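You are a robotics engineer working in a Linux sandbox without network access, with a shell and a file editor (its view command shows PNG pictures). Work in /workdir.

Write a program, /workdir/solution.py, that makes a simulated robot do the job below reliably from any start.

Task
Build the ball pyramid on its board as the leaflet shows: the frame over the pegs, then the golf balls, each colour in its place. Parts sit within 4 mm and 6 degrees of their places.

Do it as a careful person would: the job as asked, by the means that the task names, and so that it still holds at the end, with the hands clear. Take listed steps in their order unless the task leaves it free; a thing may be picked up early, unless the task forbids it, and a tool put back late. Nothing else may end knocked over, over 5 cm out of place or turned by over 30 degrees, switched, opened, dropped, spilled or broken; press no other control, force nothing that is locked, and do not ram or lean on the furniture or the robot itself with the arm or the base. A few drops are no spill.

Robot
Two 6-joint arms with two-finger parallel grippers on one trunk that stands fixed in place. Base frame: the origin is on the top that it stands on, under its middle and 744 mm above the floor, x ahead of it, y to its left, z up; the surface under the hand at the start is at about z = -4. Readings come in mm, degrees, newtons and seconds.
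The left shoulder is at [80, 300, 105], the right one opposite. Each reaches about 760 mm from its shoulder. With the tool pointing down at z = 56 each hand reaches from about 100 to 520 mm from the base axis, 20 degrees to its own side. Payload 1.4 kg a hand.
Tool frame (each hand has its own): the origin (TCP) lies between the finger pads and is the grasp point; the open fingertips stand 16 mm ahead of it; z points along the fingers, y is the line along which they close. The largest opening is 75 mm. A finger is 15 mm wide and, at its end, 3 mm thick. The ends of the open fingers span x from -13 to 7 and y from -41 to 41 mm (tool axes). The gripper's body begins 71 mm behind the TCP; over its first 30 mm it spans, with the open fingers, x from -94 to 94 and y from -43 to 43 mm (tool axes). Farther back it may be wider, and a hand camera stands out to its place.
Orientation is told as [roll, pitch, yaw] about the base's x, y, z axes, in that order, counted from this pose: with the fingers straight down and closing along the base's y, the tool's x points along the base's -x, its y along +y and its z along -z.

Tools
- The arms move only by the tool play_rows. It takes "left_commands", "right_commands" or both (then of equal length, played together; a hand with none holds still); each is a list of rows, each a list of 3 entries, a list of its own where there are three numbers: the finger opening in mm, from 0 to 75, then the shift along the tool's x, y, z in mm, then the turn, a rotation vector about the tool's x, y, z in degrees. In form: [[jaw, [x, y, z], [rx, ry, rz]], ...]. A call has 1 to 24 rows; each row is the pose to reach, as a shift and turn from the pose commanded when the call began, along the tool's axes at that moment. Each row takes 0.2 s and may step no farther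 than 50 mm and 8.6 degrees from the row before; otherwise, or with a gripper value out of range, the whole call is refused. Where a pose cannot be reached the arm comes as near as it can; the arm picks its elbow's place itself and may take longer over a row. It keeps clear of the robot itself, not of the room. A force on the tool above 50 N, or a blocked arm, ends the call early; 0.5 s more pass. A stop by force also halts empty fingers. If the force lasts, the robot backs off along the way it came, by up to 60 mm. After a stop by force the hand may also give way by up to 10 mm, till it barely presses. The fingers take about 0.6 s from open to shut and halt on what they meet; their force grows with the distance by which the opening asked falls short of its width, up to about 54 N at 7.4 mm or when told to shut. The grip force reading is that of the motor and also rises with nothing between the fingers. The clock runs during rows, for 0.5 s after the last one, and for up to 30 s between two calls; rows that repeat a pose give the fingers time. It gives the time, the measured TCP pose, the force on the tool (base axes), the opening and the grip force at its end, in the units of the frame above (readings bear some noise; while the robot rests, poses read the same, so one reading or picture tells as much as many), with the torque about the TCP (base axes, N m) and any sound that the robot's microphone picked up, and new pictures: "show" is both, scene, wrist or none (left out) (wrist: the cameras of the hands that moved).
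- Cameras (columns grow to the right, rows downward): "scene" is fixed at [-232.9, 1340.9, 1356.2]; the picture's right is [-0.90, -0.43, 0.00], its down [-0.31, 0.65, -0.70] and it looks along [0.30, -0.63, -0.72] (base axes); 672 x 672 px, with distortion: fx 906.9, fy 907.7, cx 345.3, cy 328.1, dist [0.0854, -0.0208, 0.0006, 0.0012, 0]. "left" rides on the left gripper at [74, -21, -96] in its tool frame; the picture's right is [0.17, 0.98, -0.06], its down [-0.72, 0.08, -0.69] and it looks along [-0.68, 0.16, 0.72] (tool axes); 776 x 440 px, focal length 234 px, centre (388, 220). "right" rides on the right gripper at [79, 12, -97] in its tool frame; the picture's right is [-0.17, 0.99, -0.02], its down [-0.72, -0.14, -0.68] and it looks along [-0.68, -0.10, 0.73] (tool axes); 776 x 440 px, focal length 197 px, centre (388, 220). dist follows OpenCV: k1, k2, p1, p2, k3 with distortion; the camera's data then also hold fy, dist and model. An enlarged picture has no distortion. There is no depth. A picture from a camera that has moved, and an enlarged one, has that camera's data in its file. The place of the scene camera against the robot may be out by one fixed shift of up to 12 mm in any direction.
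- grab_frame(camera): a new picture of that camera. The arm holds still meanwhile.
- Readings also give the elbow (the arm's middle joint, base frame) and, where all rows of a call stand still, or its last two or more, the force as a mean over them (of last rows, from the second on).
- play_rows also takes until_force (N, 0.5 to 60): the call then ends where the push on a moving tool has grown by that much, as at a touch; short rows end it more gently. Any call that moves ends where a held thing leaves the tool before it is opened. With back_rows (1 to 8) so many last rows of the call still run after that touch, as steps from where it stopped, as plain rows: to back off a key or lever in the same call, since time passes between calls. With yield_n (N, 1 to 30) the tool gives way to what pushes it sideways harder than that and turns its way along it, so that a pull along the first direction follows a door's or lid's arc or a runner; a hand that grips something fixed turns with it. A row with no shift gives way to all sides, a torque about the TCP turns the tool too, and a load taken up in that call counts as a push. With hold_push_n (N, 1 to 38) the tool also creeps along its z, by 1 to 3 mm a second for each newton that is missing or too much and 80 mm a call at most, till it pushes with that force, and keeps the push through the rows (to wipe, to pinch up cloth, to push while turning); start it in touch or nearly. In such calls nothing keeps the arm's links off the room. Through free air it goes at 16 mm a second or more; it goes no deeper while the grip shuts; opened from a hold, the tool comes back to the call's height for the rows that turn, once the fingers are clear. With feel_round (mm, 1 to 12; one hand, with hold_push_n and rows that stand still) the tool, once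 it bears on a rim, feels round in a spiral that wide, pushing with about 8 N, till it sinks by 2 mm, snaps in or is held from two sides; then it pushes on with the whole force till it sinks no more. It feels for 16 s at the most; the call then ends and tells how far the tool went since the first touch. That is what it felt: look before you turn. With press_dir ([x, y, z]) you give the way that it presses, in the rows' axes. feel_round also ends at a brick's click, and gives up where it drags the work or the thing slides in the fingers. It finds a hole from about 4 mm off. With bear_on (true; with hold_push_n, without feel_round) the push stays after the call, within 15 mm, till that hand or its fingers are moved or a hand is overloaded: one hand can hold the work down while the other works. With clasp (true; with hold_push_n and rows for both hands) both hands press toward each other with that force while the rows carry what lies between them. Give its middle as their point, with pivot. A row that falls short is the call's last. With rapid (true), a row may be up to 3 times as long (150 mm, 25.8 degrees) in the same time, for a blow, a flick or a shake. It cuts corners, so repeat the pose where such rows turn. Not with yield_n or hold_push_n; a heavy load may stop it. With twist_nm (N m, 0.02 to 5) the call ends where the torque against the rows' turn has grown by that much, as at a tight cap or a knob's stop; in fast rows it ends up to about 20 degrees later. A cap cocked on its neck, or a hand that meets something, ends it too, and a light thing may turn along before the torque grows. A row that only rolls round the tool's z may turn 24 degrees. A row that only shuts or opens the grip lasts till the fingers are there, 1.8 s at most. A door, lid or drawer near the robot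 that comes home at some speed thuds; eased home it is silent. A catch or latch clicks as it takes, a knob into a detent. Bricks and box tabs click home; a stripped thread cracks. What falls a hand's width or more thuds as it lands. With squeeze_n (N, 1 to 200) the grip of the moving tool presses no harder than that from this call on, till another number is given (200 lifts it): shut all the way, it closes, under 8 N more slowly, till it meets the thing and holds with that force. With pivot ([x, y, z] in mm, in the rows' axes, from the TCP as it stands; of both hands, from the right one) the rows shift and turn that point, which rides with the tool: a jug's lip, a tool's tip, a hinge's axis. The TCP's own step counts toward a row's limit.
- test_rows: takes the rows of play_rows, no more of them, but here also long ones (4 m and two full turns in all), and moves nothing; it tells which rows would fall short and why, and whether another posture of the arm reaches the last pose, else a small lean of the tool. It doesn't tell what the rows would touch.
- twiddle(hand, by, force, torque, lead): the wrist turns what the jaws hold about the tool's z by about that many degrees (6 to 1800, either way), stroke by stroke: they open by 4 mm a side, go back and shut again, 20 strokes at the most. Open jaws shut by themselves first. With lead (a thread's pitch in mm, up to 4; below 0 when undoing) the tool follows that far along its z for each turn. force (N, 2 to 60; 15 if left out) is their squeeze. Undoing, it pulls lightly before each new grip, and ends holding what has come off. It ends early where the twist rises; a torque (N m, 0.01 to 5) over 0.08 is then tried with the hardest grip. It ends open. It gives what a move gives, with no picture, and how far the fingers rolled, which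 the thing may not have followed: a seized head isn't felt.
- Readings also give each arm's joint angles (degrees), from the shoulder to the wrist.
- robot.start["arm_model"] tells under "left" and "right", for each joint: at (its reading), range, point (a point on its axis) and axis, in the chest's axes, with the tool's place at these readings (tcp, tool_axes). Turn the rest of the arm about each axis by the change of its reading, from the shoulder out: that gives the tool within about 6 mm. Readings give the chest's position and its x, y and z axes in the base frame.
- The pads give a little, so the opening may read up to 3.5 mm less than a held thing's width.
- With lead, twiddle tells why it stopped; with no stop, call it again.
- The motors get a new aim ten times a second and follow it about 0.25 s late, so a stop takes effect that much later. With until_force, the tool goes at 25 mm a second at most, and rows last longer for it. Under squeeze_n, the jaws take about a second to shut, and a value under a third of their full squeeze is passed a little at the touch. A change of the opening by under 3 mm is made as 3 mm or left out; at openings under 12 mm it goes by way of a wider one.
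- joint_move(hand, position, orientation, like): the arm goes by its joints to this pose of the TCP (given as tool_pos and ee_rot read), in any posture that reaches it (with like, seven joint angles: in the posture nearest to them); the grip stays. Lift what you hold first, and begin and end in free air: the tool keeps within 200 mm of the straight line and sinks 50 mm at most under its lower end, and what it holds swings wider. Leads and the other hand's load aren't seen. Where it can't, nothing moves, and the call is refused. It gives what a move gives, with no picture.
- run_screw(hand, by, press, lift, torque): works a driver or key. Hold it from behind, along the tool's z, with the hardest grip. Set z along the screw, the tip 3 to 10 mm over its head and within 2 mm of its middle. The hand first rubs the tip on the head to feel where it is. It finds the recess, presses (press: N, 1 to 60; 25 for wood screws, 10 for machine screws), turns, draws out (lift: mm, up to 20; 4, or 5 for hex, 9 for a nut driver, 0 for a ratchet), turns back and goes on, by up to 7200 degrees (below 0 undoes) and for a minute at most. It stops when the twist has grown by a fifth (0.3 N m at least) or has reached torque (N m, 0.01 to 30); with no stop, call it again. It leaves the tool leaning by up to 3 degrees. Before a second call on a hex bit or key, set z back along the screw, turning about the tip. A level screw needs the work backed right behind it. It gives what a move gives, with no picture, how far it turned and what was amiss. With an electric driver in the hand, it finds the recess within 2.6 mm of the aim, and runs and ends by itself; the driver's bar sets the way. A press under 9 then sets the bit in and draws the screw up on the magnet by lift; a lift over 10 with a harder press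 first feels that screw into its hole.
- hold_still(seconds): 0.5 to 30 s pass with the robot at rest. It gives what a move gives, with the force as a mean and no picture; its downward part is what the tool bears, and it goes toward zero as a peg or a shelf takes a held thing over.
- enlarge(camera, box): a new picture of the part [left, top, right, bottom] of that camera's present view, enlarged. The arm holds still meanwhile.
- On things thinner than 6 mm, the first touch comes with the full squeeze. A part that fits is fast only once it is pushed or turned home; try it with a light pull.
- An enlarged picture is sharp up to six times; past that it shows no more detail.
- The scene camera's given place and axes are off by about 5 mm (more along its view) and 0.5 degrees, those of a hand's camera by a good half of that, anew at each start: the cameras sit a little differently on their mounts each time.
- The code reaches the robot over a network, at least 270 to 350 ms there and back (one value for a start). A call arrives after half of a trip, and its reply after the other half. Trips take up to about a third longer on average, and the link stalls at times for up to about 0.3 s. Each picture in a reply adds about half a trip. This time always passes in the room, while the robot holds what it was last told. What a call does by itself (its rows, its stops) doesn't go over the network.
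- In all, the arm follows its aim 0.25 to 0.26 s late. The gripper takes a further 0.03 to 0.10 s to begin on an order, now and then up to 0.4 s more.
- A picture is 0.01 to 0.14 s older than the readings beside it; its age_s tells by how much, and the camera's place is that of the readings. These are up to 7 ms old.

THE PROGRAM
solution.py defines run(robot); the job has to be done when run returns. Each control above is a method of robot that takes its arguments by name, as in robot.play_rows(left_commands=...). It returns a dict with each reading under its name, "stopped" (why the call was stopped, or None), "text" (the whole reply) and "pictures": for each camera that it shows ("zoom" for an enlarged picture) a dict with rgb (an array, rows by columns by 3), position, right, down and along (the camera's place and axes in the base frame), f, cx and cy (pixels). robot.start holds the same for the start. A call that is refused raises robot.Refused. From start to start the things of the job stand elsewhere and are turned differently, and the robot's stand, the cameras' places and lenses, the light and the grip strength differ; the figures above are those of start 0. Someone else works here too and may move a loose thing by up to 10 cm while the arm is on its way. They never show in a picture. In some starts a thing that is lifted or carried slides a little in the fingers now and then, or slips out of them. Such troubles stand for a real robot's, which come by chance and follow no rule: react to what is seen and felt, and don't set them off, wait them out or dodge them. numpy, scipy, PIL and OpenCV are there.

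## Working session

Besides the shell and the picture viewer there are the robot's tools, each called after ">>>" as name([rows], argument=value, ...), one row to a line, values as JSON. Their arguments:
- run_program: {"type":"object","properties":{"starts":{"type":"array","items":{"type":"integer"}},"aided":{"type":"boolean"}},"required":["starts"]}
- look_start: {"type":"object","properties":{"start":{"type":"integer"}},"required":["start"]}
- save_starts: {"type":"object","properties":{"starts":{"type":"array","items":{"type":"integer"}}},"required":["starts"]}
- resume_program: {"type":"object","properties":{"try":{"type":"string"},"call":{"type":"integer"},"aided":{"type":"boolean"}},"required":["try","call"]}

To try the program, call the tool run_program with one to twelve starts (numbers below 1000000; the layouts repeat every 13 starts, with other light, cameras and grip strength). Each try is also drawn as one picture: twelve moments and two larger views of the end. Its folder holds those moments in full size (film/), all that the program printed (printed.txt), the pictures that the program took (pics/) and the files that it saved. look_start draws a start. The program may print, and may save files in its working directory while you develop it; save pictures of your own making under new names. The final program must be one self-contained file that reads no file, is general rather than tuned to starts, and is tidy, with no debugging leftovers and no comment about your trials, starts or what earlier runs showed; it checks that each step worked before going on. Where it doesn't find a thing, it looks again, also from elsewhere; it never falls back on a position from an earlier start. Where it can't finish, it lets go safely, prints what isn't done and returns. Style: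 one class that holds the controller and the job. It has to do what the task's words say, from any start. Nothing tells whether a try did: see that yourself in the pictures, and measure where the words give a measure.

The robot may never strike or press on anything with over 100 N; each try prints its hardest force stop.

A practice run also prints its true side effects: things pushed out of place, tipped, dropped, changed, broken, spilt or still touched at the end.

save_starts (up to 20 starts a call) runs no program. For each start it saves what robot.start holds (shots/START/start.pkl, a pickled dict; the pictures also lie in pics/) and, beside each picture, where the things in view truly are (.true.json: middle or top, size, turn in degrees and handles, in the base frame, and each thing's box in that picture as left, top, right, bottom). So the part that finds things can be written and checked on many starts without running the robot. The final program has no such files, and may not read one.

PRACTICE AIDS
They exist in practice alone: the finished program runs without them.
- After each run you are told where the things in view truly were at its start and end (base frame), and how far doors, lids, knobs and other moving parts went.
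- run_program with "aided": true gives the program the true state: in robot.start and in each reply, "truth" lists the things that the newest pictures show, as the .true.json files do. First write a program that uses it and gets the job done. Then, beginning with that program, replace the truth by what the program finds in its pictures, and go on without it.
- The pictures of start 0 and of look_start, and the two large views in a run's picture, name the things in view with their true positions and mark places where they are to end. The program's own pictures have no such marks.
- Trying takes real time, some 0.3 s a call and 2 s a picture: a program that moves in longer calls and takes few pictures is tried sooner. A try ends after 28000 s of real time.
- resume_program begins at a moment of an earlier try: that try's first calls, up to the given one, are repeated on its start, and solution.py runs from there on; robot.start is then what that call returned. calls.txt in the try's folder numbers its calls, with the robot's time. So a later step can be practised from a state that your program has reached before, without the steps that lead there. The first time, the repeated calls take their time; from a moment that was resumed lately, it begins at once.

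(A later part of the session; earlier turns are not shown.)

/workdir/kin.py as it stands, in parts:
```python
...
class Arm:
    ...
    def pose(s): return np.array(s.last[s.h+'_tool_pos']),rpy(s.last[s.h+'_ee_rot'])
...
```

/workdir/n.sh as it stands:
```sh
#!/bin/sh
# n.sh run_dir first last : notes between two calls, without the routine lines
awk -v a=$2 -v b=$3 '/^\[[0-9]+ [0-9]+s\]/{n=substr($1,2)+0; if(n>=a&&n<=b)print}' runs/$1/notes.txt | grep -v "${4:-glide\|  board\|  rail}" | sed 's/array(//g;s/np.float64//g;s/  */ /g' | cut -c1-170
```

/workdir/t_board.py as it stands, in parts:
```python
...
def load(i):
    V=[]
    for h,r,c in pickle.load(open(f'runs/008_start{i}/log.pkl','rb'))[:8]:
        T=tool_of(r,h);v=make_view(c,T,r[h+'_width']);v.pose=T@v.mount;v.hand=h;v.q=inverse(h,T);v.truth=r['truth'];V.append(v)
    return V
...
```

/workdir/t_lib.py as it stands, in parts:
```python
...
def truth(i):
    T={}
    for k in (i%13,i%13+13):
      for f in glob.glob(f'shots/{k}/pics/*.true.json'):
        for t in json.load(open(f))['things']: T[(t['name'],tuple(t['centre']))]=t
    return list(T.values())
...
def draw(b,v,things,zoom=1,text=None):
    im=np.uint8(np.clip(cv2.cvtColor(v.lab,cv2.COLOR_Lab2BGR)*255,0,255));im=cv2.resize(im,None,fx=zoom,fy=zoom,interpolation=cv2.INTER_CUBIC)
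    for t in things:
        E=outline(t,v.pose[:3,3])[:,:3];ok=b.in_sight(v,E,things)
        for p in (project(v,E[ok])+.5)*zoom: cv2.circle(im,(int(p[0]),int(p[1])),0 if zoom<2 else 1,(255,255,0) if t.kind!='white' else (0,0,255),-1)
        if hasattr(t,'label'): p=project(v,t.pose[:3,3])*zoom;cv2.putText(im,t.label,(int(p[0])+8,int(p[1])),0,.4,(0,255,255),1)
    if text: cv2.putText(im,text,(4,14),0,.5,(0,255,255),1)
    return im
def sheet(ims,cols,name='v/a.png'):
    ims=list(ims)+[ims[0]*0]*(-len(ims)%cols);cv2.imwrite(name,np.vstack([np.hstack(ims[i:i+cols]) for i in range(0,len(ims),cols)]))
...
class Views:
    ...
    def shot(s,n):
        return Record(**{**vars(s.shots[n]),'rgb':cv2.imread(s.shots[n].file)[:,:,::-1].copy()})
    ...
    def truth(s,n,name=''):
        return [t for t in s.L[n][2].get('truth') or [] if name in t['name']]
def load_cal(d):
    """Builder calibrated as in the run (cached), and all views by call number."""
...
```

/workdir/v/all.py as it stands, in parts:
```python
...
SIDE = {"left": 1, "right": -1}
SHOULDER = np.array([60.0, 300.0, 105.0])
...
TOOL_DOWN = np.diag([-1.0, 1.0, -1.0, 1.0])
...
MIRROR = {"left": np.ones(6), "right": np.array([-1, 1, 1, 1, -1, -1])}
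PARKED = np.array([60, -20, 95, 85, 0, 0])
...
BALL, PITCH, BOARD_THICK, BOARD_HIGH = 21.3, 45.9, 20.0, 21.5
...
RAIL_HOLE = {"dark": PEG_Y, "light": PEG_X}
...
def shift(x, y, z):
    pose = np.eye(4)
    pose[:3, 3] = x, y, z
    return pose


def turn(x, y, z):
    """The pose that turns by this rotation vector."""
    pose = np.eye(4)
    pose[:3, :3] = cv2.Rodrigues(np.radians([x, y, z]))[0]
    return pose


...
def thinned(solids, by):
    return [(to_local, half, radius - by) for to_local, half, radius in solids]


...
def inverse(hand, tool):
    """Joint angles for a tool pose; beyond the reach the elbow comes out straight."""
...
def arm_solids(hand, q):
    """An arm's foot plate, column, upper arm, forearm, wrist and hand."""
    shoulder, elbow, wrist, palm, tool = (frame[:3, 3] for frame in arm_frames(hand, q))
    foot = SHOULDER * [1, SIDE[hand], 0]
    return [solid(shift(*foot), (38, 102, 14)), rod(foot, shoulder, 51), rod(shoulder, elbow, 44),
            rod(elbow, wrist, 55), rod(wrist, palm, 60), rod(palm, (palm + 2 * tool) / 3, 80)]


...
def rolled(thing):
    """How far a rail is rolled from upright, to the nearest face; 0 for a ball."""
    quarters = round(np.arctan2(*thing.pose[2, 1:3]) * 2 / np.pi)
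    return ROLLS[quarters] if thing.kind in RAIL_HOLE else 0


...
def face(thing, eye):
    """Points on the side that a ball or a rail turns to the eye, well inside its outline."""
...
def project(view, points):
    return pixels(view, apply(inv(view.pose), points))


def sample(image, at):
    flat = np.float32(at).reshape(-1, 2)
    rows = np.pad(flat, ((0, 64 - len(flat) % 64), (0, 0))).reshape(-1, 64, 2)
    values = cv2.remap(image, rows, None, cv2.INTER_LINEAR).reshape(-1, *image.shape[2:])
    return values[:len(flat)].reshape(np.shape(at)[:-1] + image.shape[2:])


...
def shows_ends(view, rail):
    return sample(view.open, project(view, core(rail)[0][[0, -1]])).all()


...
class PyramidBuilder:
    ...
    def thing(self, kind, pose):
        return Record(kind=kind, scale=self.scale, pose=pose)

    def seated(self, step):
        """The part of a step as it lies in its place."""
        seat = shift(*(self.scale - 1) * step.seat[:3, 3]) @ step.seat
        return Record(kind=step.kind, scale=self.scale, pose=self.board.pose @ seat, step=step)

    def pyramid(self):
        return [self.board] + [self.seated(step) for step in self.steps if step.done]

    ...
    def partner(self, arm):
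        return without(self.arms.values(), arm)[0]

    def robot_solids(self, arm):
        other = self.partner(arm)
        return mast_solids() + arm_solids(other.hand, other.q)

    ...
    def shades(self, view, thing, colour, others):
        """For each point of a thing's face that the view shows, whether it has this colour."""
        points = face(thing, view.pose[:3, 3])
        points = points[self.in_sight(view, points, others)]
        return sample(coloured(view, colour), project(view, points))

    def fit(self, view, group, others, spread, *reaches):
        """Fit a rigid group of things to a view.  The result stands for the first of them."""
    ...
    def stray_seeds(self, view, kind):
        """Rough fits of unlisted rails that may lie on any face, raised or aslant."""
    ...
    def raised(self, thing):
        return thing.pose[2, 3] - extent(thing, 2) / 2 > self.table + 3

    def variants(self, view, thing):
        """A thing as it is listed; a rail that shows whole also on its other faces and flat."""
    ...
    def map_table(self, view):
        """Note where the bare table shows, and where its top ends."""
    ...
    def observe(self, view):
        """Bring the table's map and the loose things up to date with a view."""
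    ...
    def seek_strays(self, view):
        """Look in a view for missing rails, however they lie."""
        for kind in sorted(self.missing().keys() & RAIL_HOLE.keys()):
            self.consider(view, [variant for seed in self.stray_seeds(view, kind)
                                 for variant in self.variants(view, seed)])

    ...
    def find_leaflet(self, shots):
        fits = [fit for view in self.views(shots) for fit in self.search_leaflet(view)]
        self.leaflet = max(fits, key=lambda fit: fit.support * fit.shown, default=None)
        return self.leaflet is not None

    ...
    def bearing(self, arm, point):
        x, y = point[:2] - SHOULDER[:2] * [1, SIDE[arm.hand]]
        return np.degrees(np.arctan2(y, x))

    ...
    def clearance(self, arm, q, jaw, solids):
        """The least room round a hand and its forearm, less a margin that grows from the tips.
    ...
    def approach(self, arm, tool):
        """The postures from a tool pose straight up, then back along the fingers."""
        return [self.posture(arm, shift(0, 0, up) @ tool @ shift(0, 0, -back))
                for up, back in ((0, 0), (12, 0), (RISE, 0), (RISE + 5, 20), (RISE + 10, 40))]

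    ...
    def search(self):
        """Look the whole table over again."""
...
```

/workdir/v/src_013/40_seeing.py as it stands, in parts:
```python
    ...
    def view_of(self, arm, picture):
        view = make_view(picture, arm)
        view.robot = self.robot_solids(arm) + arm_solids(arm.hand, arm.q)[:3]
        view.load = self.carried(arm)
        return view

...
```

```bash
cd /workdir && cat > v/t6.py <<'E'
from t_lib import *
from scipy.optimize import minimize
b,V=load_cal('runs/017_start76')
def room(arm,r,lean,aside,roll,gx,gz,jaw):
    p=np.r_[SHOULDER[:2]*[1,SIDE[arm.hand]]+r*np.array([.87,.5*SIDE[arm.hand]])/norm([.87,.5]),b.table+b.scale*BALL]
    facing = shift(*p) @ turn(0, 0, b.bearing(arm, p))
    tool=facing@turn(0,-lean,0)@turn(aside,0,0)@turn(0,0,roll)@inv(shift(gx,0,gz)@TOOL_DOWN);Q=b.approach(arm,tool)[::2]
    return min(min(map(joint_room,Q)),min(b.clearance(arm,q,jaw,[]) for q in Q))
for arm in b.arms.values():
  for gx,gz,jaw in ((0,6,48),(2,10,48),(3,12,48)):
    out=[]
    for x0 in ((50,0,30),(50,0,-30),(50,20,-30),(50,-20,30),(40,0,110),(40,0,-110),(50,20,110),(50,-20,110),(50,20,-110),(50,-20,-110)):
        r=minimize(lambda x:-x[0]*10+5*max(0,-room(arm,x[0]*10,*x[1:],gx,gz,jaw)),[66,*x0],method='Nelder-Mead',options=dict(maxfev=220,initial_simplex=np.array([66,*x0])+np.vstack([np.zeros(4),np.diag([1,3,6,6])])))
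        out.append((round(-r.fun),*r.x[1:].round().astype(int).tolist()))
    print(arm.hand,gx,gz,sorted(out,reverse=True)[:7])
E
time ./py v/t6.py
```

```text
left 0 6 [(676, 52, 6, 29), (673, 52, 1, 24), (665, 49, -8, -31), (663, 50, 0, -24), (650, 38, 7, -129), (643, 37, -11, 125), (631, 41, -3, 128)]
left 2 10 [(701, 57, 6, 39), (690, 57, -8, 30), (684, 52, -6, -42), (682, 53, -2, -39), (674, 39, 9, -125), (665, 39, -10, 121), (662, 40, -5, 122)]
left 3 12 [(697, 55, -8, -49), (696, 60, -11, 34), (689, 52, -21, -59), (687, 59, -16, 31), (682, 39, 2, -123), (676, 40, -9, 120), (675, 42, -5, 121)]
right 0 6 [(695, 54, -3, -26), (691, 54, -10, -31), (680, 52, 6, -19), (679, 50, 7, 30), (663, 37, 10, -127), (662, 36, 12, -126), (658, 37, -12, 125)]
right 2 10 [(720, 59, -15, -44), (715, 57, -21, -47), (687, 52, -3, 36), (683, 51, 1, 20), (682, 38, 9, -124), (679, 40, -6, 123), (664, 33, 2, 118)]
right 3 12 [(734, 63, -6, -42), (733, 62, -15, -48), (701, 54, -2, 42), (688, 44, 1, 124), (688, 38, -1, -122), (687, 52, 3, 21), (680, 36, 6, 117)]
real	0m29.320s
user	0m29.261s
sys	0m0.074s
```

```bash
cd /workdir && ./n.sh 017_start75 100 204 "glide" | cut -c1-200; ./n.sh 017_start75 260 270 "XX"; ./n.sh 017_start78 86 100 "XX"
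```

```text
[103 309s] load [-0. 0.13 -0.14 0.13 -0.49 -0.24] 1.00 1.00 111 [-0.1 2.8 0.4]
[103 309s] board [-0. -0.04 -0.23 1.05 -0.26 0.26] sup 0.88 552
[103 309s] off [ 0.48 -1.22 19.55] [ 0.3 -1.24 20.06]
[104 311s] engaged 11.2
[105 313s] seat [ 0.97 -0.4 -0.27 1.15 -0.38 11.05] F [0.7, 4.9, 11.2]
[109 320s] board [-0.02 0.04 0.18 -0.76 0.36 -0.09] sup 0.61 803
[109 320s] placed True truth [-6. 2. 3.3]
[109 320s] STEP ('light', 'left', [272.09, 355.03, 5.09]), 0, [363.05, 215.09, 25.71]), 1.7)
[111 326s] hover light seen True [272.37 355.73 5.44] 0 moved [0.28 0.71 0.34] sup 0.98 211 truth [ 0.6 1.3 -0.4]
[113 330s] rise [-0.04 -0.06 0.41] sup 0.89 0.96 211
[115 334s] width 17.7 18.9 [-0.07 -0.98 -0.48]
[118 342s] load [-0. 0.12 0.14 -0.23 0.89 0.36] 0.74 0.74 109 [ 0.5 3.2 -0.3]
[118 342s] board [-0. 0.1 -0.32 1.19 -0.92 -0.08] sup 0.60 708
[118 342s] way 2.1 [-11.37 9.53 96.1 76.19 -1.8 110. ] drop 2
[120 347s] load [-0.01 -0.2 -0.13 0.04 -0.21 0.3 ] 0.97 0.97 110 [ 0.8 2.6 -0.6]
[120 347s] board [ 0.01 0.04 0.03 0.34 -0.08 0.07] sup 0.57 652
[122 351s] placed False truth [ 0.7 1.7 94.4]
[122 351s] PLACE FAILED
[125 361s] load [-0. 0.04 0.22 -0.26 -0.36 -0.4 ] 0.95 0.95 110 [-0.1 1.1 0.3]
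[125 361s] lay [430. 240. 4.71] 27 [-10.57 25.1 80.83 75.76 -1.89 -77.59] 0
[132 374s] round [([428., 238., 5.]), 0, (0.99), [ 0.8, 1.4, -0.4])), ([169., 164., 5.]), 0, (0.88), [33. , 34.4, 24.3]))] [([429.0, 239.0, 5.0], 0), ([202.0, 198.0, 29.0
[134 381s] board [-0.01 0. 0.1 -0.81 -0.05 0.76] sup 0.69 743
[134 381s] rail light par 1.03 160 [0.64 0.47 0.36 0.39 0.34 0.2 0.42 0.4 0.37] [ 66.8 24.7 -21.4]
[134 381s] rail light par 0.86 181 [0.35 0.29 0.29 0.4 0.29 0.2 0.25 0.17 0.2 ] [-5.1 2.2 2.6]
[134 381s] JUDGED light False [-5.1 2.2 2.6]
[136 388s] board [ 0.02 -0.02 0.17 -0.34 0.68 -0.54] sup 0.82 615
[136 388s] rail light par 0.97 174 [0.36 0.49 0.67 0.52 0.38 0.54 0.34 0.29 0.26] [-5.7 2. 3.2]
[136 388s] STEP ('light', 'left', [428.63, 238.01, 5.53]), 0, [362.77, 214.93, 25.85]), 1.8)
[139 397s] hover light seen True [428.32 237.27 5.21] 0 moved [-0.31 -0.74 -0.32] sup 0.97 211 truth [ 0.7 1.7 -0.2]
[141 402s] rise [0.07 0.13 0.05] sup 0.79 0.94 211
[143 405s] width 18.0 18.9 [-0.36 -0.86 -1.21]
[146 410s] load [-0.01 0.04 0.38 -0.42 -0.27 0.86] 0.80 0.80 111 [0.3 2.5 0.6]
[146 410s] board [-0.01 -0.04 -0.19 0.06 -0.51 -0.11] sup 0.84 593
[146 410s] way 2.1 [-17.02 12.04 92.73 76.95 -2.03 -64.5 ] drop 4
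[148 414s] load [-0.02 0.14 -0.03 -1.04 0.64 0.08] 0.90 0.90 111 [-0.9 0.6 0.2]
[148 414s] board [-0.02 0.01 0.24 -0.66 1.08 -0.35] sup 0.78 538
[148 414s] off [ 0.14 -0.16 21.54] [-0.94 -0.29 21.29]
[149 416s] engaged 4.2
[150 417s] seat [-0.43 0.18 -0.18 1.01 0.07 0.4 ] F [-3.4, 1.8, 0.7]
[154 425s] board [-0.01 0.02 -0.31 0.34 -0.89 0.57] sup 0.83 813
[154 425s] placed True truth [0.5 2.2 0.1]
[154 425s] STEP None
[154 425s] SEARCH
[176 475s] board [0.04 0.02 0.14 0.35 0.1 0.42] sup 0.80 810
[179 486s] board [ 0.02 -0.01 -0.05 -0.45 -0.91 -0.42] sup 0.87 741
[179 486s] rail light par 1.00 170 [0.89 0.49 0.35 0.52 0.26 0.24 0.31 0.2 0.41] [1.4 2.1 0. ]
[179 486s] rail light par 0.52 151 [0.25 0.15 0.17 0.23 0.19 0.16 0.12 0.12 0.11] [-4.5 1.6 3.1]
[181 492s] board [-0.05 -0.01 0.26 0.53 1.91 0.65] sup 0.84 811
[181 492s] rail light par 0.55 181 [0.94 0.77 0.42 0.79 0.73 0.32 0.42 0.28 0.35] [-0.5 2. -0.6]
[181 492s] rail light par 0.94 167 [0.38 0.39 0.39 0.44 0.48 0.56 0.31 0.34 0.27] [-6.5 2.2 2.4]
[181 492s] found loooopwwwwwyyyy
[181 492s] STEP ('light', 'left', [198.27, 194.87, 28.49]), 0, [208.55, 195.79, 26.61]), 2.8)
[184 512s] hover light seen True [200.14 195.61 30.64] 0 moved [1.87 0.73 2.15] sup 0.97 211 truth [ 1.9 2.4 -1.6]
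[186 517s] rise [0.16 0.51 0.12] sup 0.92 0.97 211
[188 520s] width 18.3 18.9 [ 0.21 -0.85 -0.74]
[191 525s] load [ 0. 0.33 0.07 -0.5 0.19 -0.94] 0.75 0.75 114 [-0.1 1.5 -0.5]
[191 525s] board [ 0.03 -0.03 -0.05 -0.59 -0.43 -0.68] sup 0.86 671
[191 525s] way 1.1 [-35.69 -16.89 120.38 78.15 -2.37 -45.29] drop 2
[194 532s] load [-0.01 -0.53 0.07 0.66 -0.34 -0.51] 0.82 0.82 113 [ 0.5 1.6 -0.8]
[194 532s] board [ 0.02 -0.02 -0.02 0.34 -0.21 0.08] sup 0.87 607
[194 532s] off [-0.54 0.28 17.32] [-0.25 0.32 18.33]
[195 534s] engaged 5.4
[196 535s] seat [ 0.44 -0.17 0.2 0.84 -0.96 0.66] F [2.1, -1.0, 4.2]
[200 543s] board [ 0.01 0.07 -0.13 -0.22 -1.34 0.84] sup 0.91 899
[200 543s] placed True truth [ 0.5 2.7 -0.8]
[202 552s] board [ 0.07 -0.03 0.06 0.44 -1.27 -0.93] sup 0.83 857
[202 552s] rail light par 1.02 173 [0.84 0.39 0.34 0.42 0.26 0.28 0.33 0.23 0.42] [ 2.7 2.6 -0.1]
[202 552s] rail light par 0.70 165 [0.9 0.49 0.31 0.27 0.27 0.19 0.21 0.15 0.27] [1.7 3.4 0.2]
[204 560s] board [-0.12 0.01 0.12 -0.82 3.2 0.13] sup 0.87 941
[204 560s] rail light par 0.73 181 [0.94 0.79 0.33 0.51 0.22 0.19 0.31 0.22 0.27] [-0.4 1.2 -0. ]
[204 560s] rail light par 0.91 155 [0.83 0.4 0.25 0.55 0.44 0.19 0.37 0.26 0.4 ] [-1.4 2.3 -0.1]
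[204 560s] STEP ('white', 'right', [ 495.87, -265.15, 17.82]), 0, [285.89, 206.22, 32.75]), 3.3)
[260 689s] board [-0.09 -0.04 0.18 -0.63 -1.59 0.91] sup 0.81 904
[260 689s] placed True truth [ 1.3 2. -0.4]
[260 689s] STEP ('white', 'left', [ 91.41, -13.52, 18.11]), 0, [326.52, 210.24, 33.38]), 3.0)
[263 704s] hover white seen True [ 89.97 -13.54 19.92] 0 moved [-1.45 -0.02 1.8 ] sup 1.00 33 truth [ 2. 2.5 -1.9]
[264 707s] glide [-1.56 -0.38 1.12] 0.03 F [0.7, -0.4, 1.5]
[265 708s] rise [0. 0. 0.] sup 0.00 0.00 0
[266 710s] PICK FAILED
[267 711s] round [([ 90., -13., 20.]), 0, (1.0), [ 1.6, 2.3, -2.3]))] [] {}
[267 711s] STEP ('white', 'left', [ 90.43, -13.34, 20.29]), 0, [326.52, 210.24, 33.38]), 4.0)
[269 720s] hover white seen True [ 92.6 -13.66 19.73] 0 moved [ 2.17 -0.32 -0.56] sup 0.96 48 truth [-0.6 2.7 -1.7]
[270 722s] glide [0.19 0.5 0.14] -0.21 F [1.2, -0.1, 0.1]
[87 271s] board [ 0.04 -0.16 0.03 -0.37 0.05 0.38] sup 0.89 775
[87 271s] rail dark par 0.74 200 [0.94 0.41 0.24 0.3 0.2 0.12 0.2 0.21 0.24] [-1.4 -0.2 -1.7]
[87 271s] rail light par 0.62 175 [0.26 0.3 0.31 0.34 0.35 0.18 0.37 0.23 0.26] [-19.2 111.2 -22.5]
[89 277s] board [-0.05 0.16 -0.26 0.99 -0.35 -0.66] sup 0.91 570
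[89 277s] rail dark par 0.90 173 [0.9 0.47 0.3 0.53 0.32 0.22 0.36 0.32 0.46] [ 0. -0.7 -1. ]
[89 277s] rail light par 0.88 160 [0.4 0.31 0.3 0.45 0.42 0.38 0.39 0.4 0.23] [-18.7 110.8 -21.9]
[89 277s] STEP ('light', 'left', [292.78, 371.4 , 4.34]), 0, [278.9 , 97.59, 25.93]), 1.8)
[91 282s] hover light seen True [293.37 372.91 4.35] 0 moved [0.59 1.51 0.01] sup 0.95 176 truth [-1.4 -1.9 -0.4]
[92 285s] glide [-1.4 -0.67 0.11] -0.3 F [-2.3, -0.6, -0.1]
[93 286s] rise [ 1.82 1.51 -0.22] sup 0.02 0.15 187
[94 288s] PICK FAILED
[95 290s] round [] [([345.0, 0.0, 4.0], 0), ([332.0, 337.0, 4.0], 0)] {'light': 1}
[97 305s] round [([333., 338., 5.]), 0, (0.93), [-1.2, -1. , -0.6]))] [([345.0, 0.0, 4.0], 0), ([332.0, 337.0, 4.0], 0)] {}
[97 305s] STEP ('light', 'left', [345.57, 0.3 , 3.76]), 0, [278.9 , 97.59, 25.93]), 1.8)
[99 311s] hover light seen True [345.34 0.61 4. ] 0 moved [-0.23 0.31 0.24] sup 0.94 158 truth [-0.3 -0.6 -0. ]
[100 315s] glide [ 0.08 -1.21 1.24] -0.04 F [0.5, 0.0, 1.6]
```

```bash
cd /workdir && cat > t_seat.py <<'E'
import re,glob,sys
import numpy as np
rows=[]
for d in sorted(glob.glob(sys.argv[1])):
    try: L=open(d+'/notes.txt').read().split('\n')
    except Exception: continue
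    kind=eng=None
    for l in L:
        num=lambda s:[float(x) for x in re.findall(r'-?\d+\.?\d*(?:e-?\d+)?',s)]
        if 'STEP (' in l: kind=re.search(r"'(\w+)'",l)[1]
        if ' off ' in l: off=num(l.split('off')[1])
        if 'glide' in l: gl=num(l.split('glide')[1])
        if 'engaged' in l: eng=num(l.split('engaged')[1])[0];row=[d[5:8]+'/'+d.split('start')[1],l.split()[0][1:],kind,eng,None,None,np.add(off[:2],gl[:2]).round(1).tolist(),np.add(off[3:5],gl[:2]).round(1).tolist()];rows.append(row)
        if ' seat ' in l and eng is not None: row[4]=num(l.split('seat')[1])[5]
        if 'placed' in l and eng is not None: row[5]=num(l.split('truth')[1]);eng=None
for k in ('dark','light'):
    R=sorted([r for r in rows if r[2]==k],key=lambda r:r[3]);print(k,len(R),[r[3] for r in R])
    for r in R:
        if r[3]>6.5 or (r[4] or 0)>4: print('  ',*r)
E
python3 t_seat.py 'runs/01[4-7]*'
```

```text
dark 35 [3.1, 3.5, 3.7, 3.7, 3.8, 3.9, 4.0, 4.0, 4.0, 4.1, 4.1, 4.2, 4.2, 4.4, 4.5, 4.6, 4.6, 4.7, 4.8, 4.9, 4.9, 4.9, 4.9, 4.9, 5.2, 5.5, 5.9, 6.0, 6.0, 6.1, 6.2, 6.2, 6.3, 6.6, 6.8]
   014/57 89 dark 6.6 1.76 [-0.0, -0.4, -0.6] [-1.7, -0.3] [-1.6, 0.4]
   014/61 165 dark 6.8 1.42 [-0.1, 0.5, -1.3] [-1.1, -0.2] [-1.1, -0.4]
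light 44 [3.2, 3.2, 3.7, 3.7, 3.8, 3.9, 4.0, 4.0, 4.1, 4.2, 4.3, 4.5, 4.7, 4.7, 4.9, 5.0, 5.0, 5.3, 5.4, 5.7, 6.1, 6.3, 6.5, 7.0, 7.0, 7.2, 7.2, 7.3, 7.4, 7.5, 7.5, 7.6, 7.6, 7.7, 7.8, 7.9, 8.1, 8.4, 8.9, 10.5, 11.2, 11.8, 13.0, 14.2]
   015/58 125 light 6.1 6.13 [-0.4, -1.0, -2.0] [1.5, 0.6] [1.5, 0.7]
   014/57 149 light 7.0 6.8 [-1.1, -0.7, -1.0] [-0.7, -1.0] [-0.5, -1.0]
   015/66 128 light 7.0 -0.23 [0.8, -2.4, -1.0] [0.5, 0.6] [0.8, 0.6]
   014/55 131 light 7.2 5.68 [0.5, 1.3, 0.2] [-0.4, 1.4] [-0.5, 1.5]
   014/62 116 light 7.2 6.69 [0.6, 1.9, 4.5] [0.6, 1.0] [0.9, 1.0]
   014/52 125 light 7.3 -0.54 [0.4, 0.6, 0.8] [-1.7, -0.7] [-1.6, -0.5]
   014/52 144 light 7.4 7.33 [-0.5, 0.0, 0.6] [2.2, -1.3] [2.2, -1.5]
   015/69 107 light 7.5 7.29 [0.9, -3.5, -2.0] [-0.5, -1.3] [-0.6, -1.3]
   017/78 130 light 7.5 6.94 [0.1, -0.2, -1.1] [1.4, 0.2] [1.5, 0.6]
   014/54 175 light 7.6 1.82 [0.8, 3.0, -1.5] [0.4, -2.0] [0.7, -2.0]
   014/57 127 light 7.6 7.1 [-0.3, -1.0, -0.3] [0.0, -1.5] [0.3, -1.6]
   014/54 156 light 7.7 5.2 [0.6, 1.2, -0.6] [1.3, 0.0] [-0.1, 0.1]
   014/53 332 light 7.8 5.82 [-1.1, -0.7, -0.1] [-0.9, -1.8] [-1.8, -1.9]
   015/63 124 light 7.9 3.57 [0.1, -2.1, -0.2] [-0.2, 1.4] [-0.2, 1.4]
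   014/62 133 light 8.1 5.08 [-0.5, 2.8, 0.2] [-0.5, -0.9] [0.1, -0.8]
   014/53 159 light 8.4 7.7 [-1.0, -1.0, 0.8] [-0.2, 1.6] [-0.4, 1.5]
   014/62 155 light 8.9 8.21 [0.2, 1.6, 0.0] [1.7, -0.4] [2.3, -0.3]
   015/59 154 light 10.5 6.16 [-1.0, -4.5, 0.6] [-0.6, -0.7] [0.2, -0.7]
   017/75 104 light 11.2 11.05 [-6.0, 2.0, 3.3] [0.9, -1.6] [0.7, -1.6]
   015/63 105 light 11.8 10.64 [0.5, -2.7, -1.1] [-0.9, -2.6] [-1.3, -2.6]
   014/54 153 light 13.0 None None [2.9, -3.9] [2.0, -3.8]
   014/56 218 light 14.2 None None [-2.1, -3.7] [-1.5, -3.7]
```

```bash
cd /workdir && cat > t_cam.py <<'E'
"""Where the hand cameras were, picture by picture, in a run without a log."""
import glob,json,sys
F=sorted(glob.glob(sys.argv[1]+'/pics/*.json'),key=lambda f:int(f.split('/')[-1].split('_')[0]))
print(' '.join('%s:%d,%d,%d'%(f.split('/')[-1][:5].replace('_',''),*json.load(open(f))['position']) for f in F if int(sys.argv[2])<=int(f.split('/')[-1].split('_')[0])<=int(sys.argv[3]) and 'true' not in f))
E
python3 t_cam.py runs/016_start73 50 290; echo; python3 t_cam.py runs/016_start78 85 230
```

```text
053l:267,-76,226 056l:163,-181,337 060l:357,-73,251 064l:173,-64,306 068l:309,-143,287 071l:237,-69,272 076r:76,10,169 079r:76,17,120 085r:171,-152,193 089r:180,-153,144 096r:170,-152,185 098r:190,-56,186 101r:187,-55,138 106r:171,-338,207 111r:169,-338,158 117r:166,-338,199 120r:309,-131,230 122r:213,-469,254 125r:199,-472,183 127r:201,-473,134 132r:200,-472,179 134r:213,-368,292 137r:185,-504,171 140r:198,-506,121 147r:170,143,122 154r:173,137,121 157r:105,125,245 159r:62,57,271 163r:257,66,244 166r:76,-405,183 169r:73,-404,134 174r:341,-399,203 176r:346,-400,148 183r:346,-400,196 187l:280,120,405 189l:346,292,403 192l:290,470,404 194l:137,576,404 196l:-50,566,405 200r:281,-120,398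 203r:343,-290,398 205r:290,-469,399 207r:137,-575,399 209r:-49,-564,400 211r:176,-343,221 215r:484,-286,209 220l:121,20,405 222l:281,116,403 224l:345,292,404 226l:290,470,404 228l:137,576,404 233r:124,-22,398 235r:278,-118,399 237r:345,-293,399 239r:290,-469,398 241r:136,-574,399 244r:179,-128,219 246r:409,-322,247 249l:113,228,183 250l:113,228,183 253l:356,336,196 255l:159,31,256 257l:380,406,236 260l:112,227,173 262l:123,232,121 267l:455,186,108 276l:445,182,108 279l:525,301,108 281l:536,282,63 286l:212,-93,139 288l:149,168,107

090l:391,293,186 092l:433,270,169 095l:435,264,120 099l:433,265,155 103l:494,68,201 106l:494,59,151 113l:200,275,229 116l:202,285,177 122l:200,280,222 125l:416,59,297 127l:90,157,250 129l:182,389,189 131l:182,392,138 137l:168,99,212 139l:164,95,154 146l:166,95,205 148l:238,-20,190 150l:234,-24,139 156l:200,259,212 158l:431,78,187 166l:433,77,195 170l:284,327,247 173l:270,-26,278 175l:446,102,188 177l:446,103,137 183l:228,252,211 185l:247,251,153 192l:245,254,205 194l:310,343,253 196l:202,48,266 198l:239,254,210 199l:239,254,210 202l:192,248,238 204l:190,242,195 209l:180,237,240 212l:133,242,225 213l:133,242,225 215l:451,266,269 218l:173,274,164 220l:191,263,117 225l:161,266,166 227l:178,263,114
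```

```bash
cd /workdir && cat > t_pics.py <<'E'
import glob,sys,cv2,numpy as np
I=[]
for n in sys.argv[2:]:
    im=cv2.resize(cv2.imread(glob.glob('%s/pics/%03d_*.png'%(sys.argv[1],int(n)))[0]),None,fx=.62,fy=.62,interpolation=cv2.INTER_AREA);cv2.putText(im,n,(4,16),0,.6,(0,255,255),2);I.append(im)
I+=[I[0]*0]*(-len(I)%3);cv2.imwrite('v/a.png',np.vstack([np.hstack(I[i:i+3]) for i in range(0,len(I),3)]))
E
python3 t_pics.py runs/016_start73 125 127 137 147 154 157 189 249 260 267 276 279
```

```text
(no output)
```

View /workdir/v/a.png

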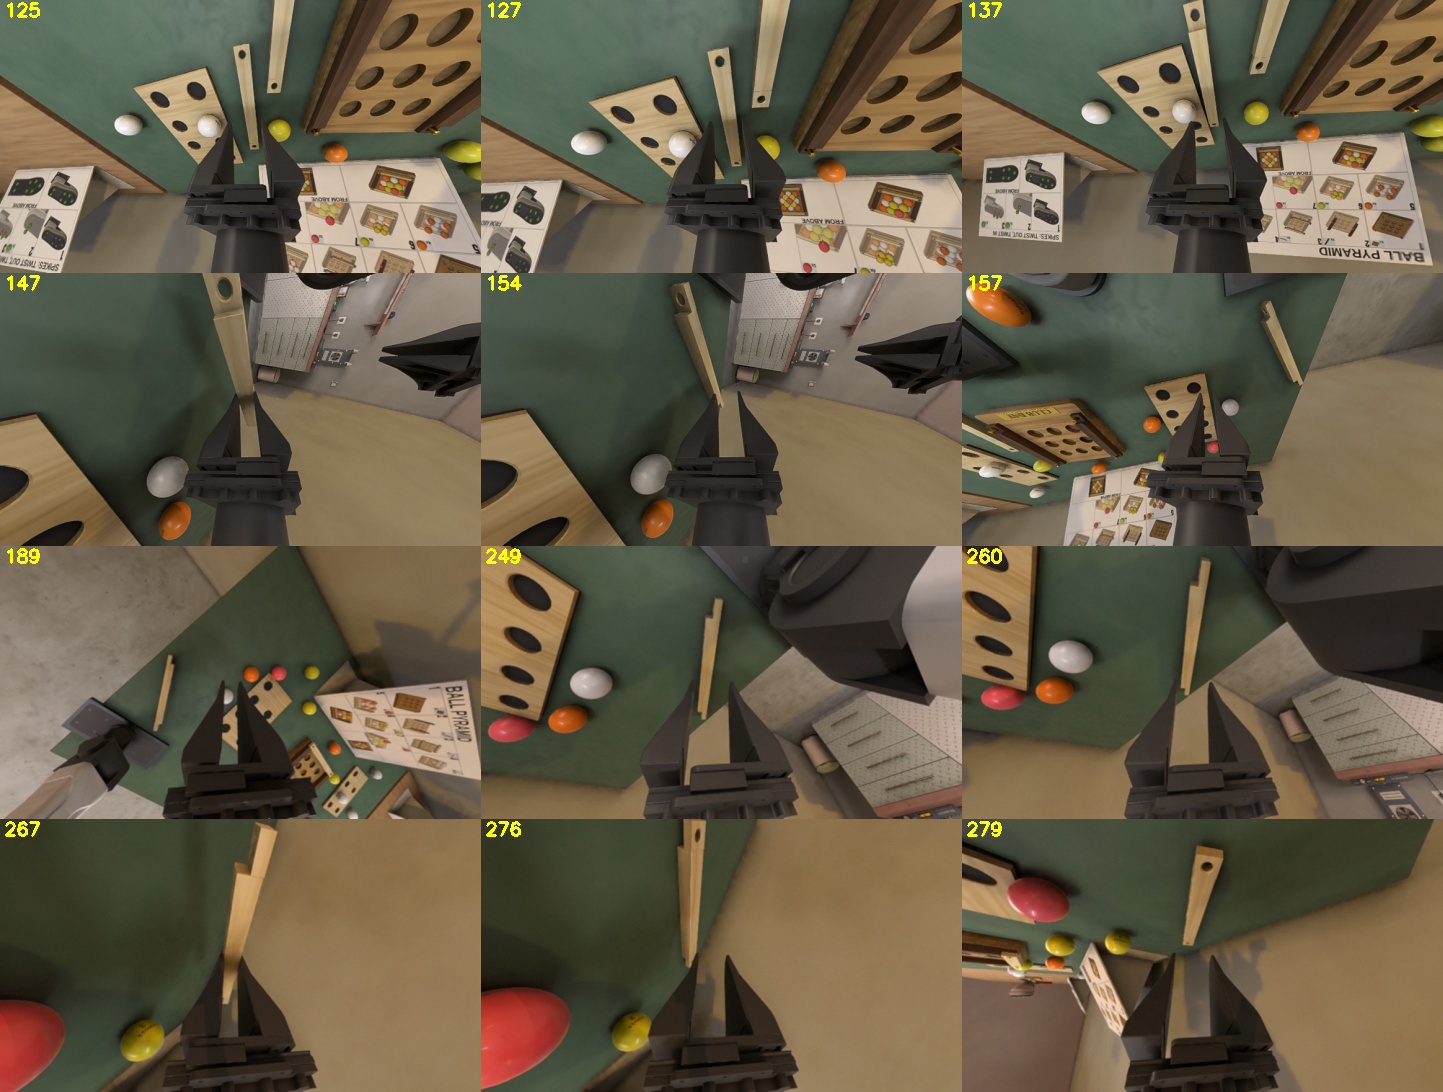

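```bash
cd /workdir && cat >> t_lib.py <<'E'
def plain_view(b,d,n,width=14):
    """A view from a run without a log; b is calibrated from another run of the same start."""
    f=glob.glob('%s/pics/%03d_*.png'%(d,n))[0];h=f.split('_')[-1][:-4];c=json.load(open(f[:-4]+'.json'));arm=b.arms[h]
    c['rgb']=cv2.imread(f)[:,:,::-1].copy();C=shift(*c['position']);u,_,w=np.linalg.svd(np.c_[c['right'],c['down'],c['along']]);C[:3,:3]=u@w
    arm.q=inverse(h,C@inv(arm.lens.mount));arm.width=width;o=b.partner(arm);o.q=MIRROR[o.hand]*PARKED
    v=b.view_of(arm,c);v.n=n;v.robot=b.robot_solids(arm)+thinned(arm_solids(arm.hand,arm.q)[1:3],18);return v
E
cat > v/t7.py <<'E'
from t_lib import *
b,V=load_cal('runs/017_start73')
for n in V.calls[:22]: b.map_table(V[n])
rail=None;I=[]
for n in (260,154,157,159,163,187,189,192,220,222,224,249,253,255,257):
    v=plain_view(b,'runs/016_start73',n,30);b.loose=[]
    b.seek_strays(v);S=[t for t in b.loose if t.kind=='light' and t.pose[1,3]>100]
    if rail is None: rail=S[0]
    f=b.fit(v,[rail],[],(0.05, 0.05, 3, 8, 8, 0.5),6,3);sh=b.shades(v,f,'light',[])
    print(n,[(t.pose[:3,3].round(),rolled(t)) for t in S],'fit',f.shown,round(f.support,2),round(f.overall,2),round(f.range),'shade',len(sh),sh.mean().round(2),np.median(sample(v.hsv,project(v,face(f,v.pose[:3,3]))),0),shows_ends(v,f))
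E
./py v/t7.py
```

```text
Traceback (most recent call last):
  File "/workdir/v/t7.py", line 8, in <module>
    if rail is None: rail=S[0]
                          ~^^^
IndexError: list index out of range
```

```bash
cd /workdir && cat > v/t7.py <<'E'
from t_lib import *
b,V=load_cal('runs/017_start73')
for n in V.calls[:22]: b.map_table(V[n])
R=[];N=(154,157,159,163,187,189,192,220,222,224,249,253,255,257,260)
for n in N:
    v=plain_view(b,'runs/016_start73',n,30);b.loose=[];b.steps[0].done=b.steps[1].done=True
    b.seek_strays(v);S=[t for t in b.loose if t.kind=='light'];R+=[t for t in S if t.pose[1,3]>100]
    print(n,[(t.pose[:3,3].round(),rolled(t)) for t in S])
rail=R[-1];pickle.dump(rail.pose,open('v/rail.pkl','wb'));I=[]
for n in N:
    v=plain_view(b,'runs/016_start73',n,30)
    f=b.fit(v,[rail],[],(0.05, 0.05, 3, 8, 8, 0.5),6,3);sh=b.shades(v,f,'light',[])
    print(n,'fit',f.shown,round(f.support,2),round(f.overall,2),round(f.range),'shade',len(sh),sh.mean().round(2),np.median(sample(v.hsv,project(v,face(f,v.pose[:3,3]))),0),shows_ends(v,f))
E
./py v/t7.py
```

```text
154 []
157 []
159 []
163 []
187 []
189 []
192 []
220 []
222 []
224 []
249 []
253 [(array([216., 300.,   9.]), -90)]
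255 []
257 [(array([221., 303.,  16.]), -90)]
260 []
154 fit 205 0.04 0.27 206 shade 81 0.33 [99.06  0.22  1.12] True
157 fit 220 0.12 0.3 310 shade 81 0.51 [57.78  0.31  1.14] True
159 fit 220 0.11 0.31 387 shade 81 0.42 [78.    0.27  0.96] True
163 fit 217 0.09 0.32 343 shade 81 0.11 [110.1    0.21   0.99] True
187 fit 213 0.32 0.35 422 shade 81 0.65 [39.94  0.4   1.73] True
189 fit 228 0.41 0.61 401 shade 81 1.0 [41.76  0.38  2.18] True
192 fit 122 0.79 0.83 425 shade 48 1.0 [43.76  0.35  2.26] False
220 fit 221 0.21 0.32 474 shade 81 0.34 [68.35  0.32  0.9 ] True
222 fit 213 0.33 0.35 422 shade 81 0.65 [40.31  0.4   1.76] True
224 fit 228 0.44 0.61 401 shade 81 1.0 [41.93  0.38  2.17] True
249 fit 168 0.13 0.46 213 shade 72 1.0 [39.88  0.42  2.04] True
253 fit 217 0.26 0.55 247 shade 81 1.0 [42.33  0.38  2.15] True
255 fit 227 0.09 0.37 366 shade 81 0.16 [97.1   0.26  0.93] True
257 fit 235 0.71 0.9 289 shade 81 1.0 [42.54  0.39  2.06] True
260 fit 188 0.17 0.44 206 shade 80 0.98 [40.99  0.4   2.09] True
```

```bash
cd /workdir && cat > v/t8.py <<'E'
from t_lib import *
b,V=load_cal('runs/017_start73')
for n in V.calls[:22]: b.map_table(V[n])
b.steps[0].done=b.steps[1].done=True;I=[]
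print(b.table)
for n in (154,157,189,249,253,260):
    v=plain_view(b,'runs/016_start73',n,30 if n in(154,249,260) else 14);b.loose=[]
    S=b.stray_seeds(v,'light')
    print(n,[(t.pose[:3,3].round(),rolled(t),round(float(t.overall),2),t.shown) for t in S])
    G=[g for s in S for g in b.variants(v,s) if not b.raised(g)]
    F=sorted([b.fit(v,[g],[],(0.05, 0.05, 3, 8, 8, 0.5),6,3) for g in G],key=lambda f:-f.overall)[:2]
    print('   flat',[(t.pose[:3,3].round(),rolled(t),round(float(t.overall),2),round(float(t.support),2),t.shown) for t in F])
    F2=sorted([b.fit(v,[g],[],(.5, .5, 3, 8, 8, 3),6,3) for g in G],key=lambda f:-f.overall)[:2]
    print('   loose',[(t.pose[:3,3].round(),rolled(t),round(float(t.overall),2),round(float(t.support),2),t.shown) for t in F2])
    if F:
        im=draw(b,v,F[:1],2);p=np.int32(project(v,F[0].pose[:3,3])*2);im=cv2.getRectSubPix(im,(300,520),(float(p[0]),float(p[1]-40)));I.append(im)
sheet(I,6)
E
./py v/t8.py
```

```text
-8.626281790066024
154 [(array([166., 383.,  -1.]), 90, 0.73, 151), (array([166., 382.,  -0.]), 90, 0.72, 149), (array([168., 381.,  -0.]), 90, 0.7, 149), (array([168., 381.,  -0.]), -90, 0.68, 157)]
   flat [(array([170., 383.,   2.]), 90, 0.5, 0.43, 153), (array([170., 383.,   2.]), 90, 0.5, 0.43, 153)]
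   loose [(array([166., 400.,  -9.]), 0, 0.61, 0.49, 148), (array([166., 399.,  -9.]), 0, 0.61, 0.49, 148)]
157 [(array([221., 359.,  20.]), 180, 0.64, 169), (array([223., 358.,  21.]), 180, 0.64, 175), (array([219., 339.,  39.]), 180, 0.64, 171), (array([219., 339.,  40.]), 180, 0.64, 171)]
   flat [(array([228., 384.,   1.]), -90, 0.29, 0.07, 158), (array([231., 384.,   1.]), 90, 0.28, 0.06, 167)]
   loose [(array([228., 383.,   2.]), -90, 0.28, 0.07, 158), (array([224., 385.,   0.]), 180, 0.28, 0.06, 160)]
189 [(array([247., 378.,  40.]), 90, 0.62, 237), (array([234., 383.,  18.]), 90, 0.61, 237), (array([257., 378.,  38.]), 90, 0.61, 238), (array([231., 383.,  20.]), 90, 0.6, 245)]
   flat [(array([214., 387.,   1.]), 90, 0.33, 0.14, 218), (array([211., 389.,  -1.]), 0, 0.33, 0.18, 210)]
   loose [(array([243., 386.,  -0.]), 90, 0.53, 0.11, 218), (array([243., 386.,  -1.]), 90, 0.53, 0.11, 218)]
249 [(array([203., 368.,  19.]), -90, 0.69, 159), (array([208., 368.,  18.]), -90, 0.66, 161), (array([204., 369.,  18.]), -90, 0.66, 158), (array([208., 382.,   2.]), -90, 0.66, 165)]
   flat [(array([205., 377.,  -1.]), 0, 0.25, 0.05, 147), (array([205., 377.,  -1.]), 0, 0.25, 0.06, 147)]
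   loose [(array([207., 377.,  -1.]), 0, 0.25, 0.05, 148), (array([209., 388.,   2.]), -90, 0.25, 0.04, 145)]
253 [(array([235., 384.,  17.]), -90, 0.66, 211), (array([233., 380.,  41.]), 90, 0.66, 215), (array([231., 381.,  38.]), -90, 0.65, 217), (array([225., 384.,  17.]), -90, 0.65, 226)]
   flat [(array([226., 386.,   1.]), -90, 0.42, 0.28, 198), (array([226., 386.,   2.]), -90, 0.42, 0.28, 198)]
   loose [(array([222., 387.,  -1.]), -90, 0.6, 0.39, 207), (array([222., 387.,  -1.]), -90, 0.59, 0.38, 207)]
260 [(array([206., 367.,  20.]), 90, 0.67, 170), (array([206., 368.,  20.]), -90, 0.67, 172), (array([205., 367.,  20.]), 90, 0.66, 169), (array([212., 368.,  19.]), 90, 0.66, 187)]
   flat [(array([214., 389.,   1.]), 90, 0.25, 0.05, 169), (array([214., 389.,   1.]), -90, 0.25, 0.05, 169)]
   loose [(array([214., 389.,   2.]), 90, 0.26, 0.05, 168), (array([214., 389.,   2.]), -90, 0.26, 0.05, 168)]
```

View /workdir/v/a.png

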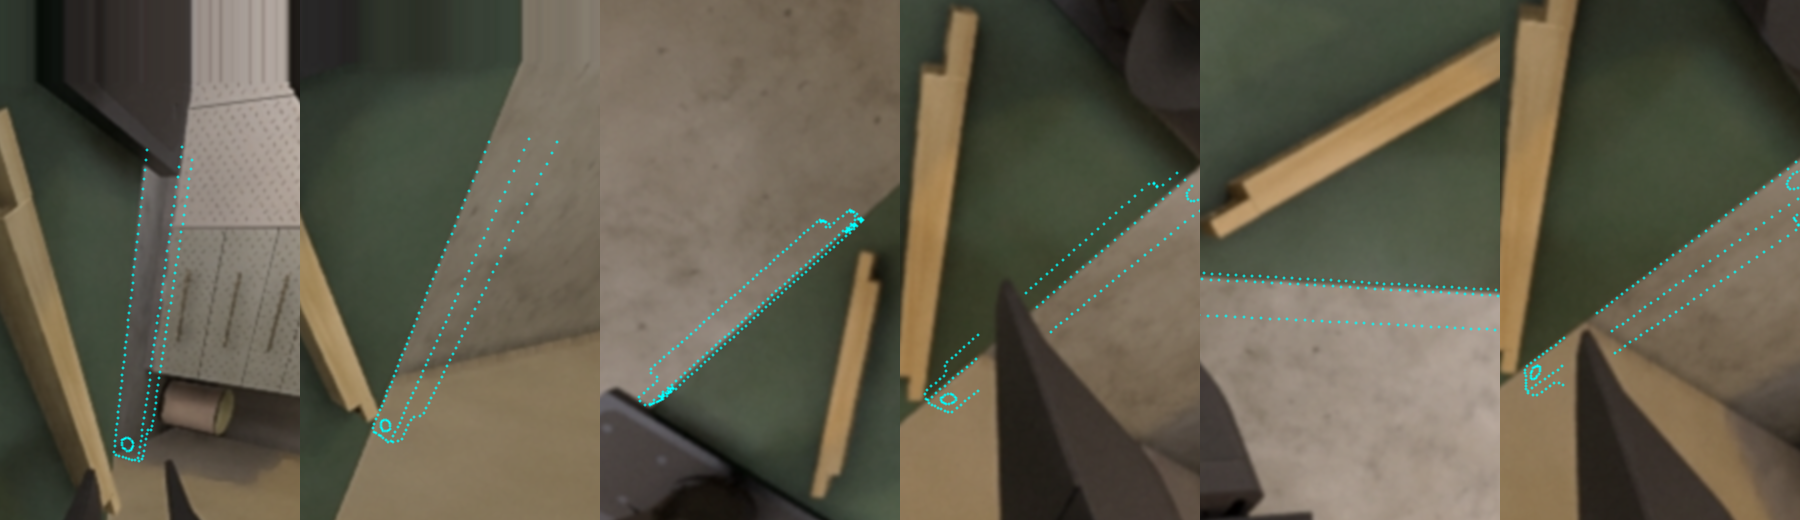

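```bash
cd /workdir && cp -r src v/src_016 && cat > t_stray.py <<'E'
"""Stray rail detection on the look_round views of run 014."""
from t_lib import *
import re
from multiprocessing import Pool
def f(d):
    b,V=load_cal(d);b.find_leaflet([V.shot(n) for n in V.calls[:10]])
    for n in V.calls[:22]: b.map_table(V[n])
    N=[int(x) for x in re.findall(r'\[(\d+) \d+s\]\s+round',open(d+'/notes.txt').read())][:9];out=[]
    for n in N:
        v=V[n];v.robot=v.robot[:-3];T=V.truth(n,'rail');b.loose=[]
        for s in b.steps[:4]: s.done=any(s.kind in t['name'] and norm(b.seated(s).pose[:3,3]-t['centre'])<5 for t in T)
        T=[t for t in T if not any(norm(p.pose[:3,3]-t['centre'])<5 for p in b.pyramid())]
        b.observe(v);b.seek_strays(v);b.seek_strays(v);R=[t for t in b.loose if t.kind in RAIL_HOLE]
        hit=lambda r,t:r.kind in t['name'] and norm(r.pose[:3,3]-t['centre'])<12
        near=[t for t in T if norm(v.pose[:3,3]-t['centre'])<420 and shows_ends(v,b.thing(t['name'].split()[0],shift(*t['centre'])@turn(0,0,t['yaw'])))]
        out.append((n,len(near),sum(any(hit(r,t) for r in R) for t in near),sum(not any(hit(r,t) for t in T) for r in R)))
    print(d,' '.join('%d:%d/%d%s'%(n,h,a,'F'*fp) for n,a,h,fp in out),flush=True);return out
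with Pool(2) as p: print(np.sum(sum(p.map(f,sorted(glob.glob('runs/014_*')),1),[]),0)[1:])
E
time OMP_NUM_THREADS=1 ./py t_stray.py
```

```text
runs/014_start52 56:3/3 68:1/2
runs/014_start53 61:2/2 83:0/0 141:0/1 180:0/0 182:1/1 219:0/0 221:0/0 223:0/0 226:0/0
runs/014_start55 85:2/2 100:2/2 115:0/0
runs/014_start54 63:1/1 65:0/2F 118:0/0 120:0/0 123:2/2 135:0/1F 140:0/0
runs/014_start57 65:3/3 67:1/1 69:2/2 71:3/3 111:2/2
runs/014_start56 61:0/0 64:1/2 96:1/1 111:1/1 125:0/1 141:1/1 180:0/0
runs/014_start62 66:2/2 85:1/2 87:1/1F 90:0/0 104:0/0
runs/014_start61 66:2/2 87:1/1 100:1/2 102:1/1 127:0/0 139:0/1 141:1/1 144:1/2 147:1/1
[52 41  3]
real	6m16.416s
user	10m30.378s
sys	0m3.167s
```

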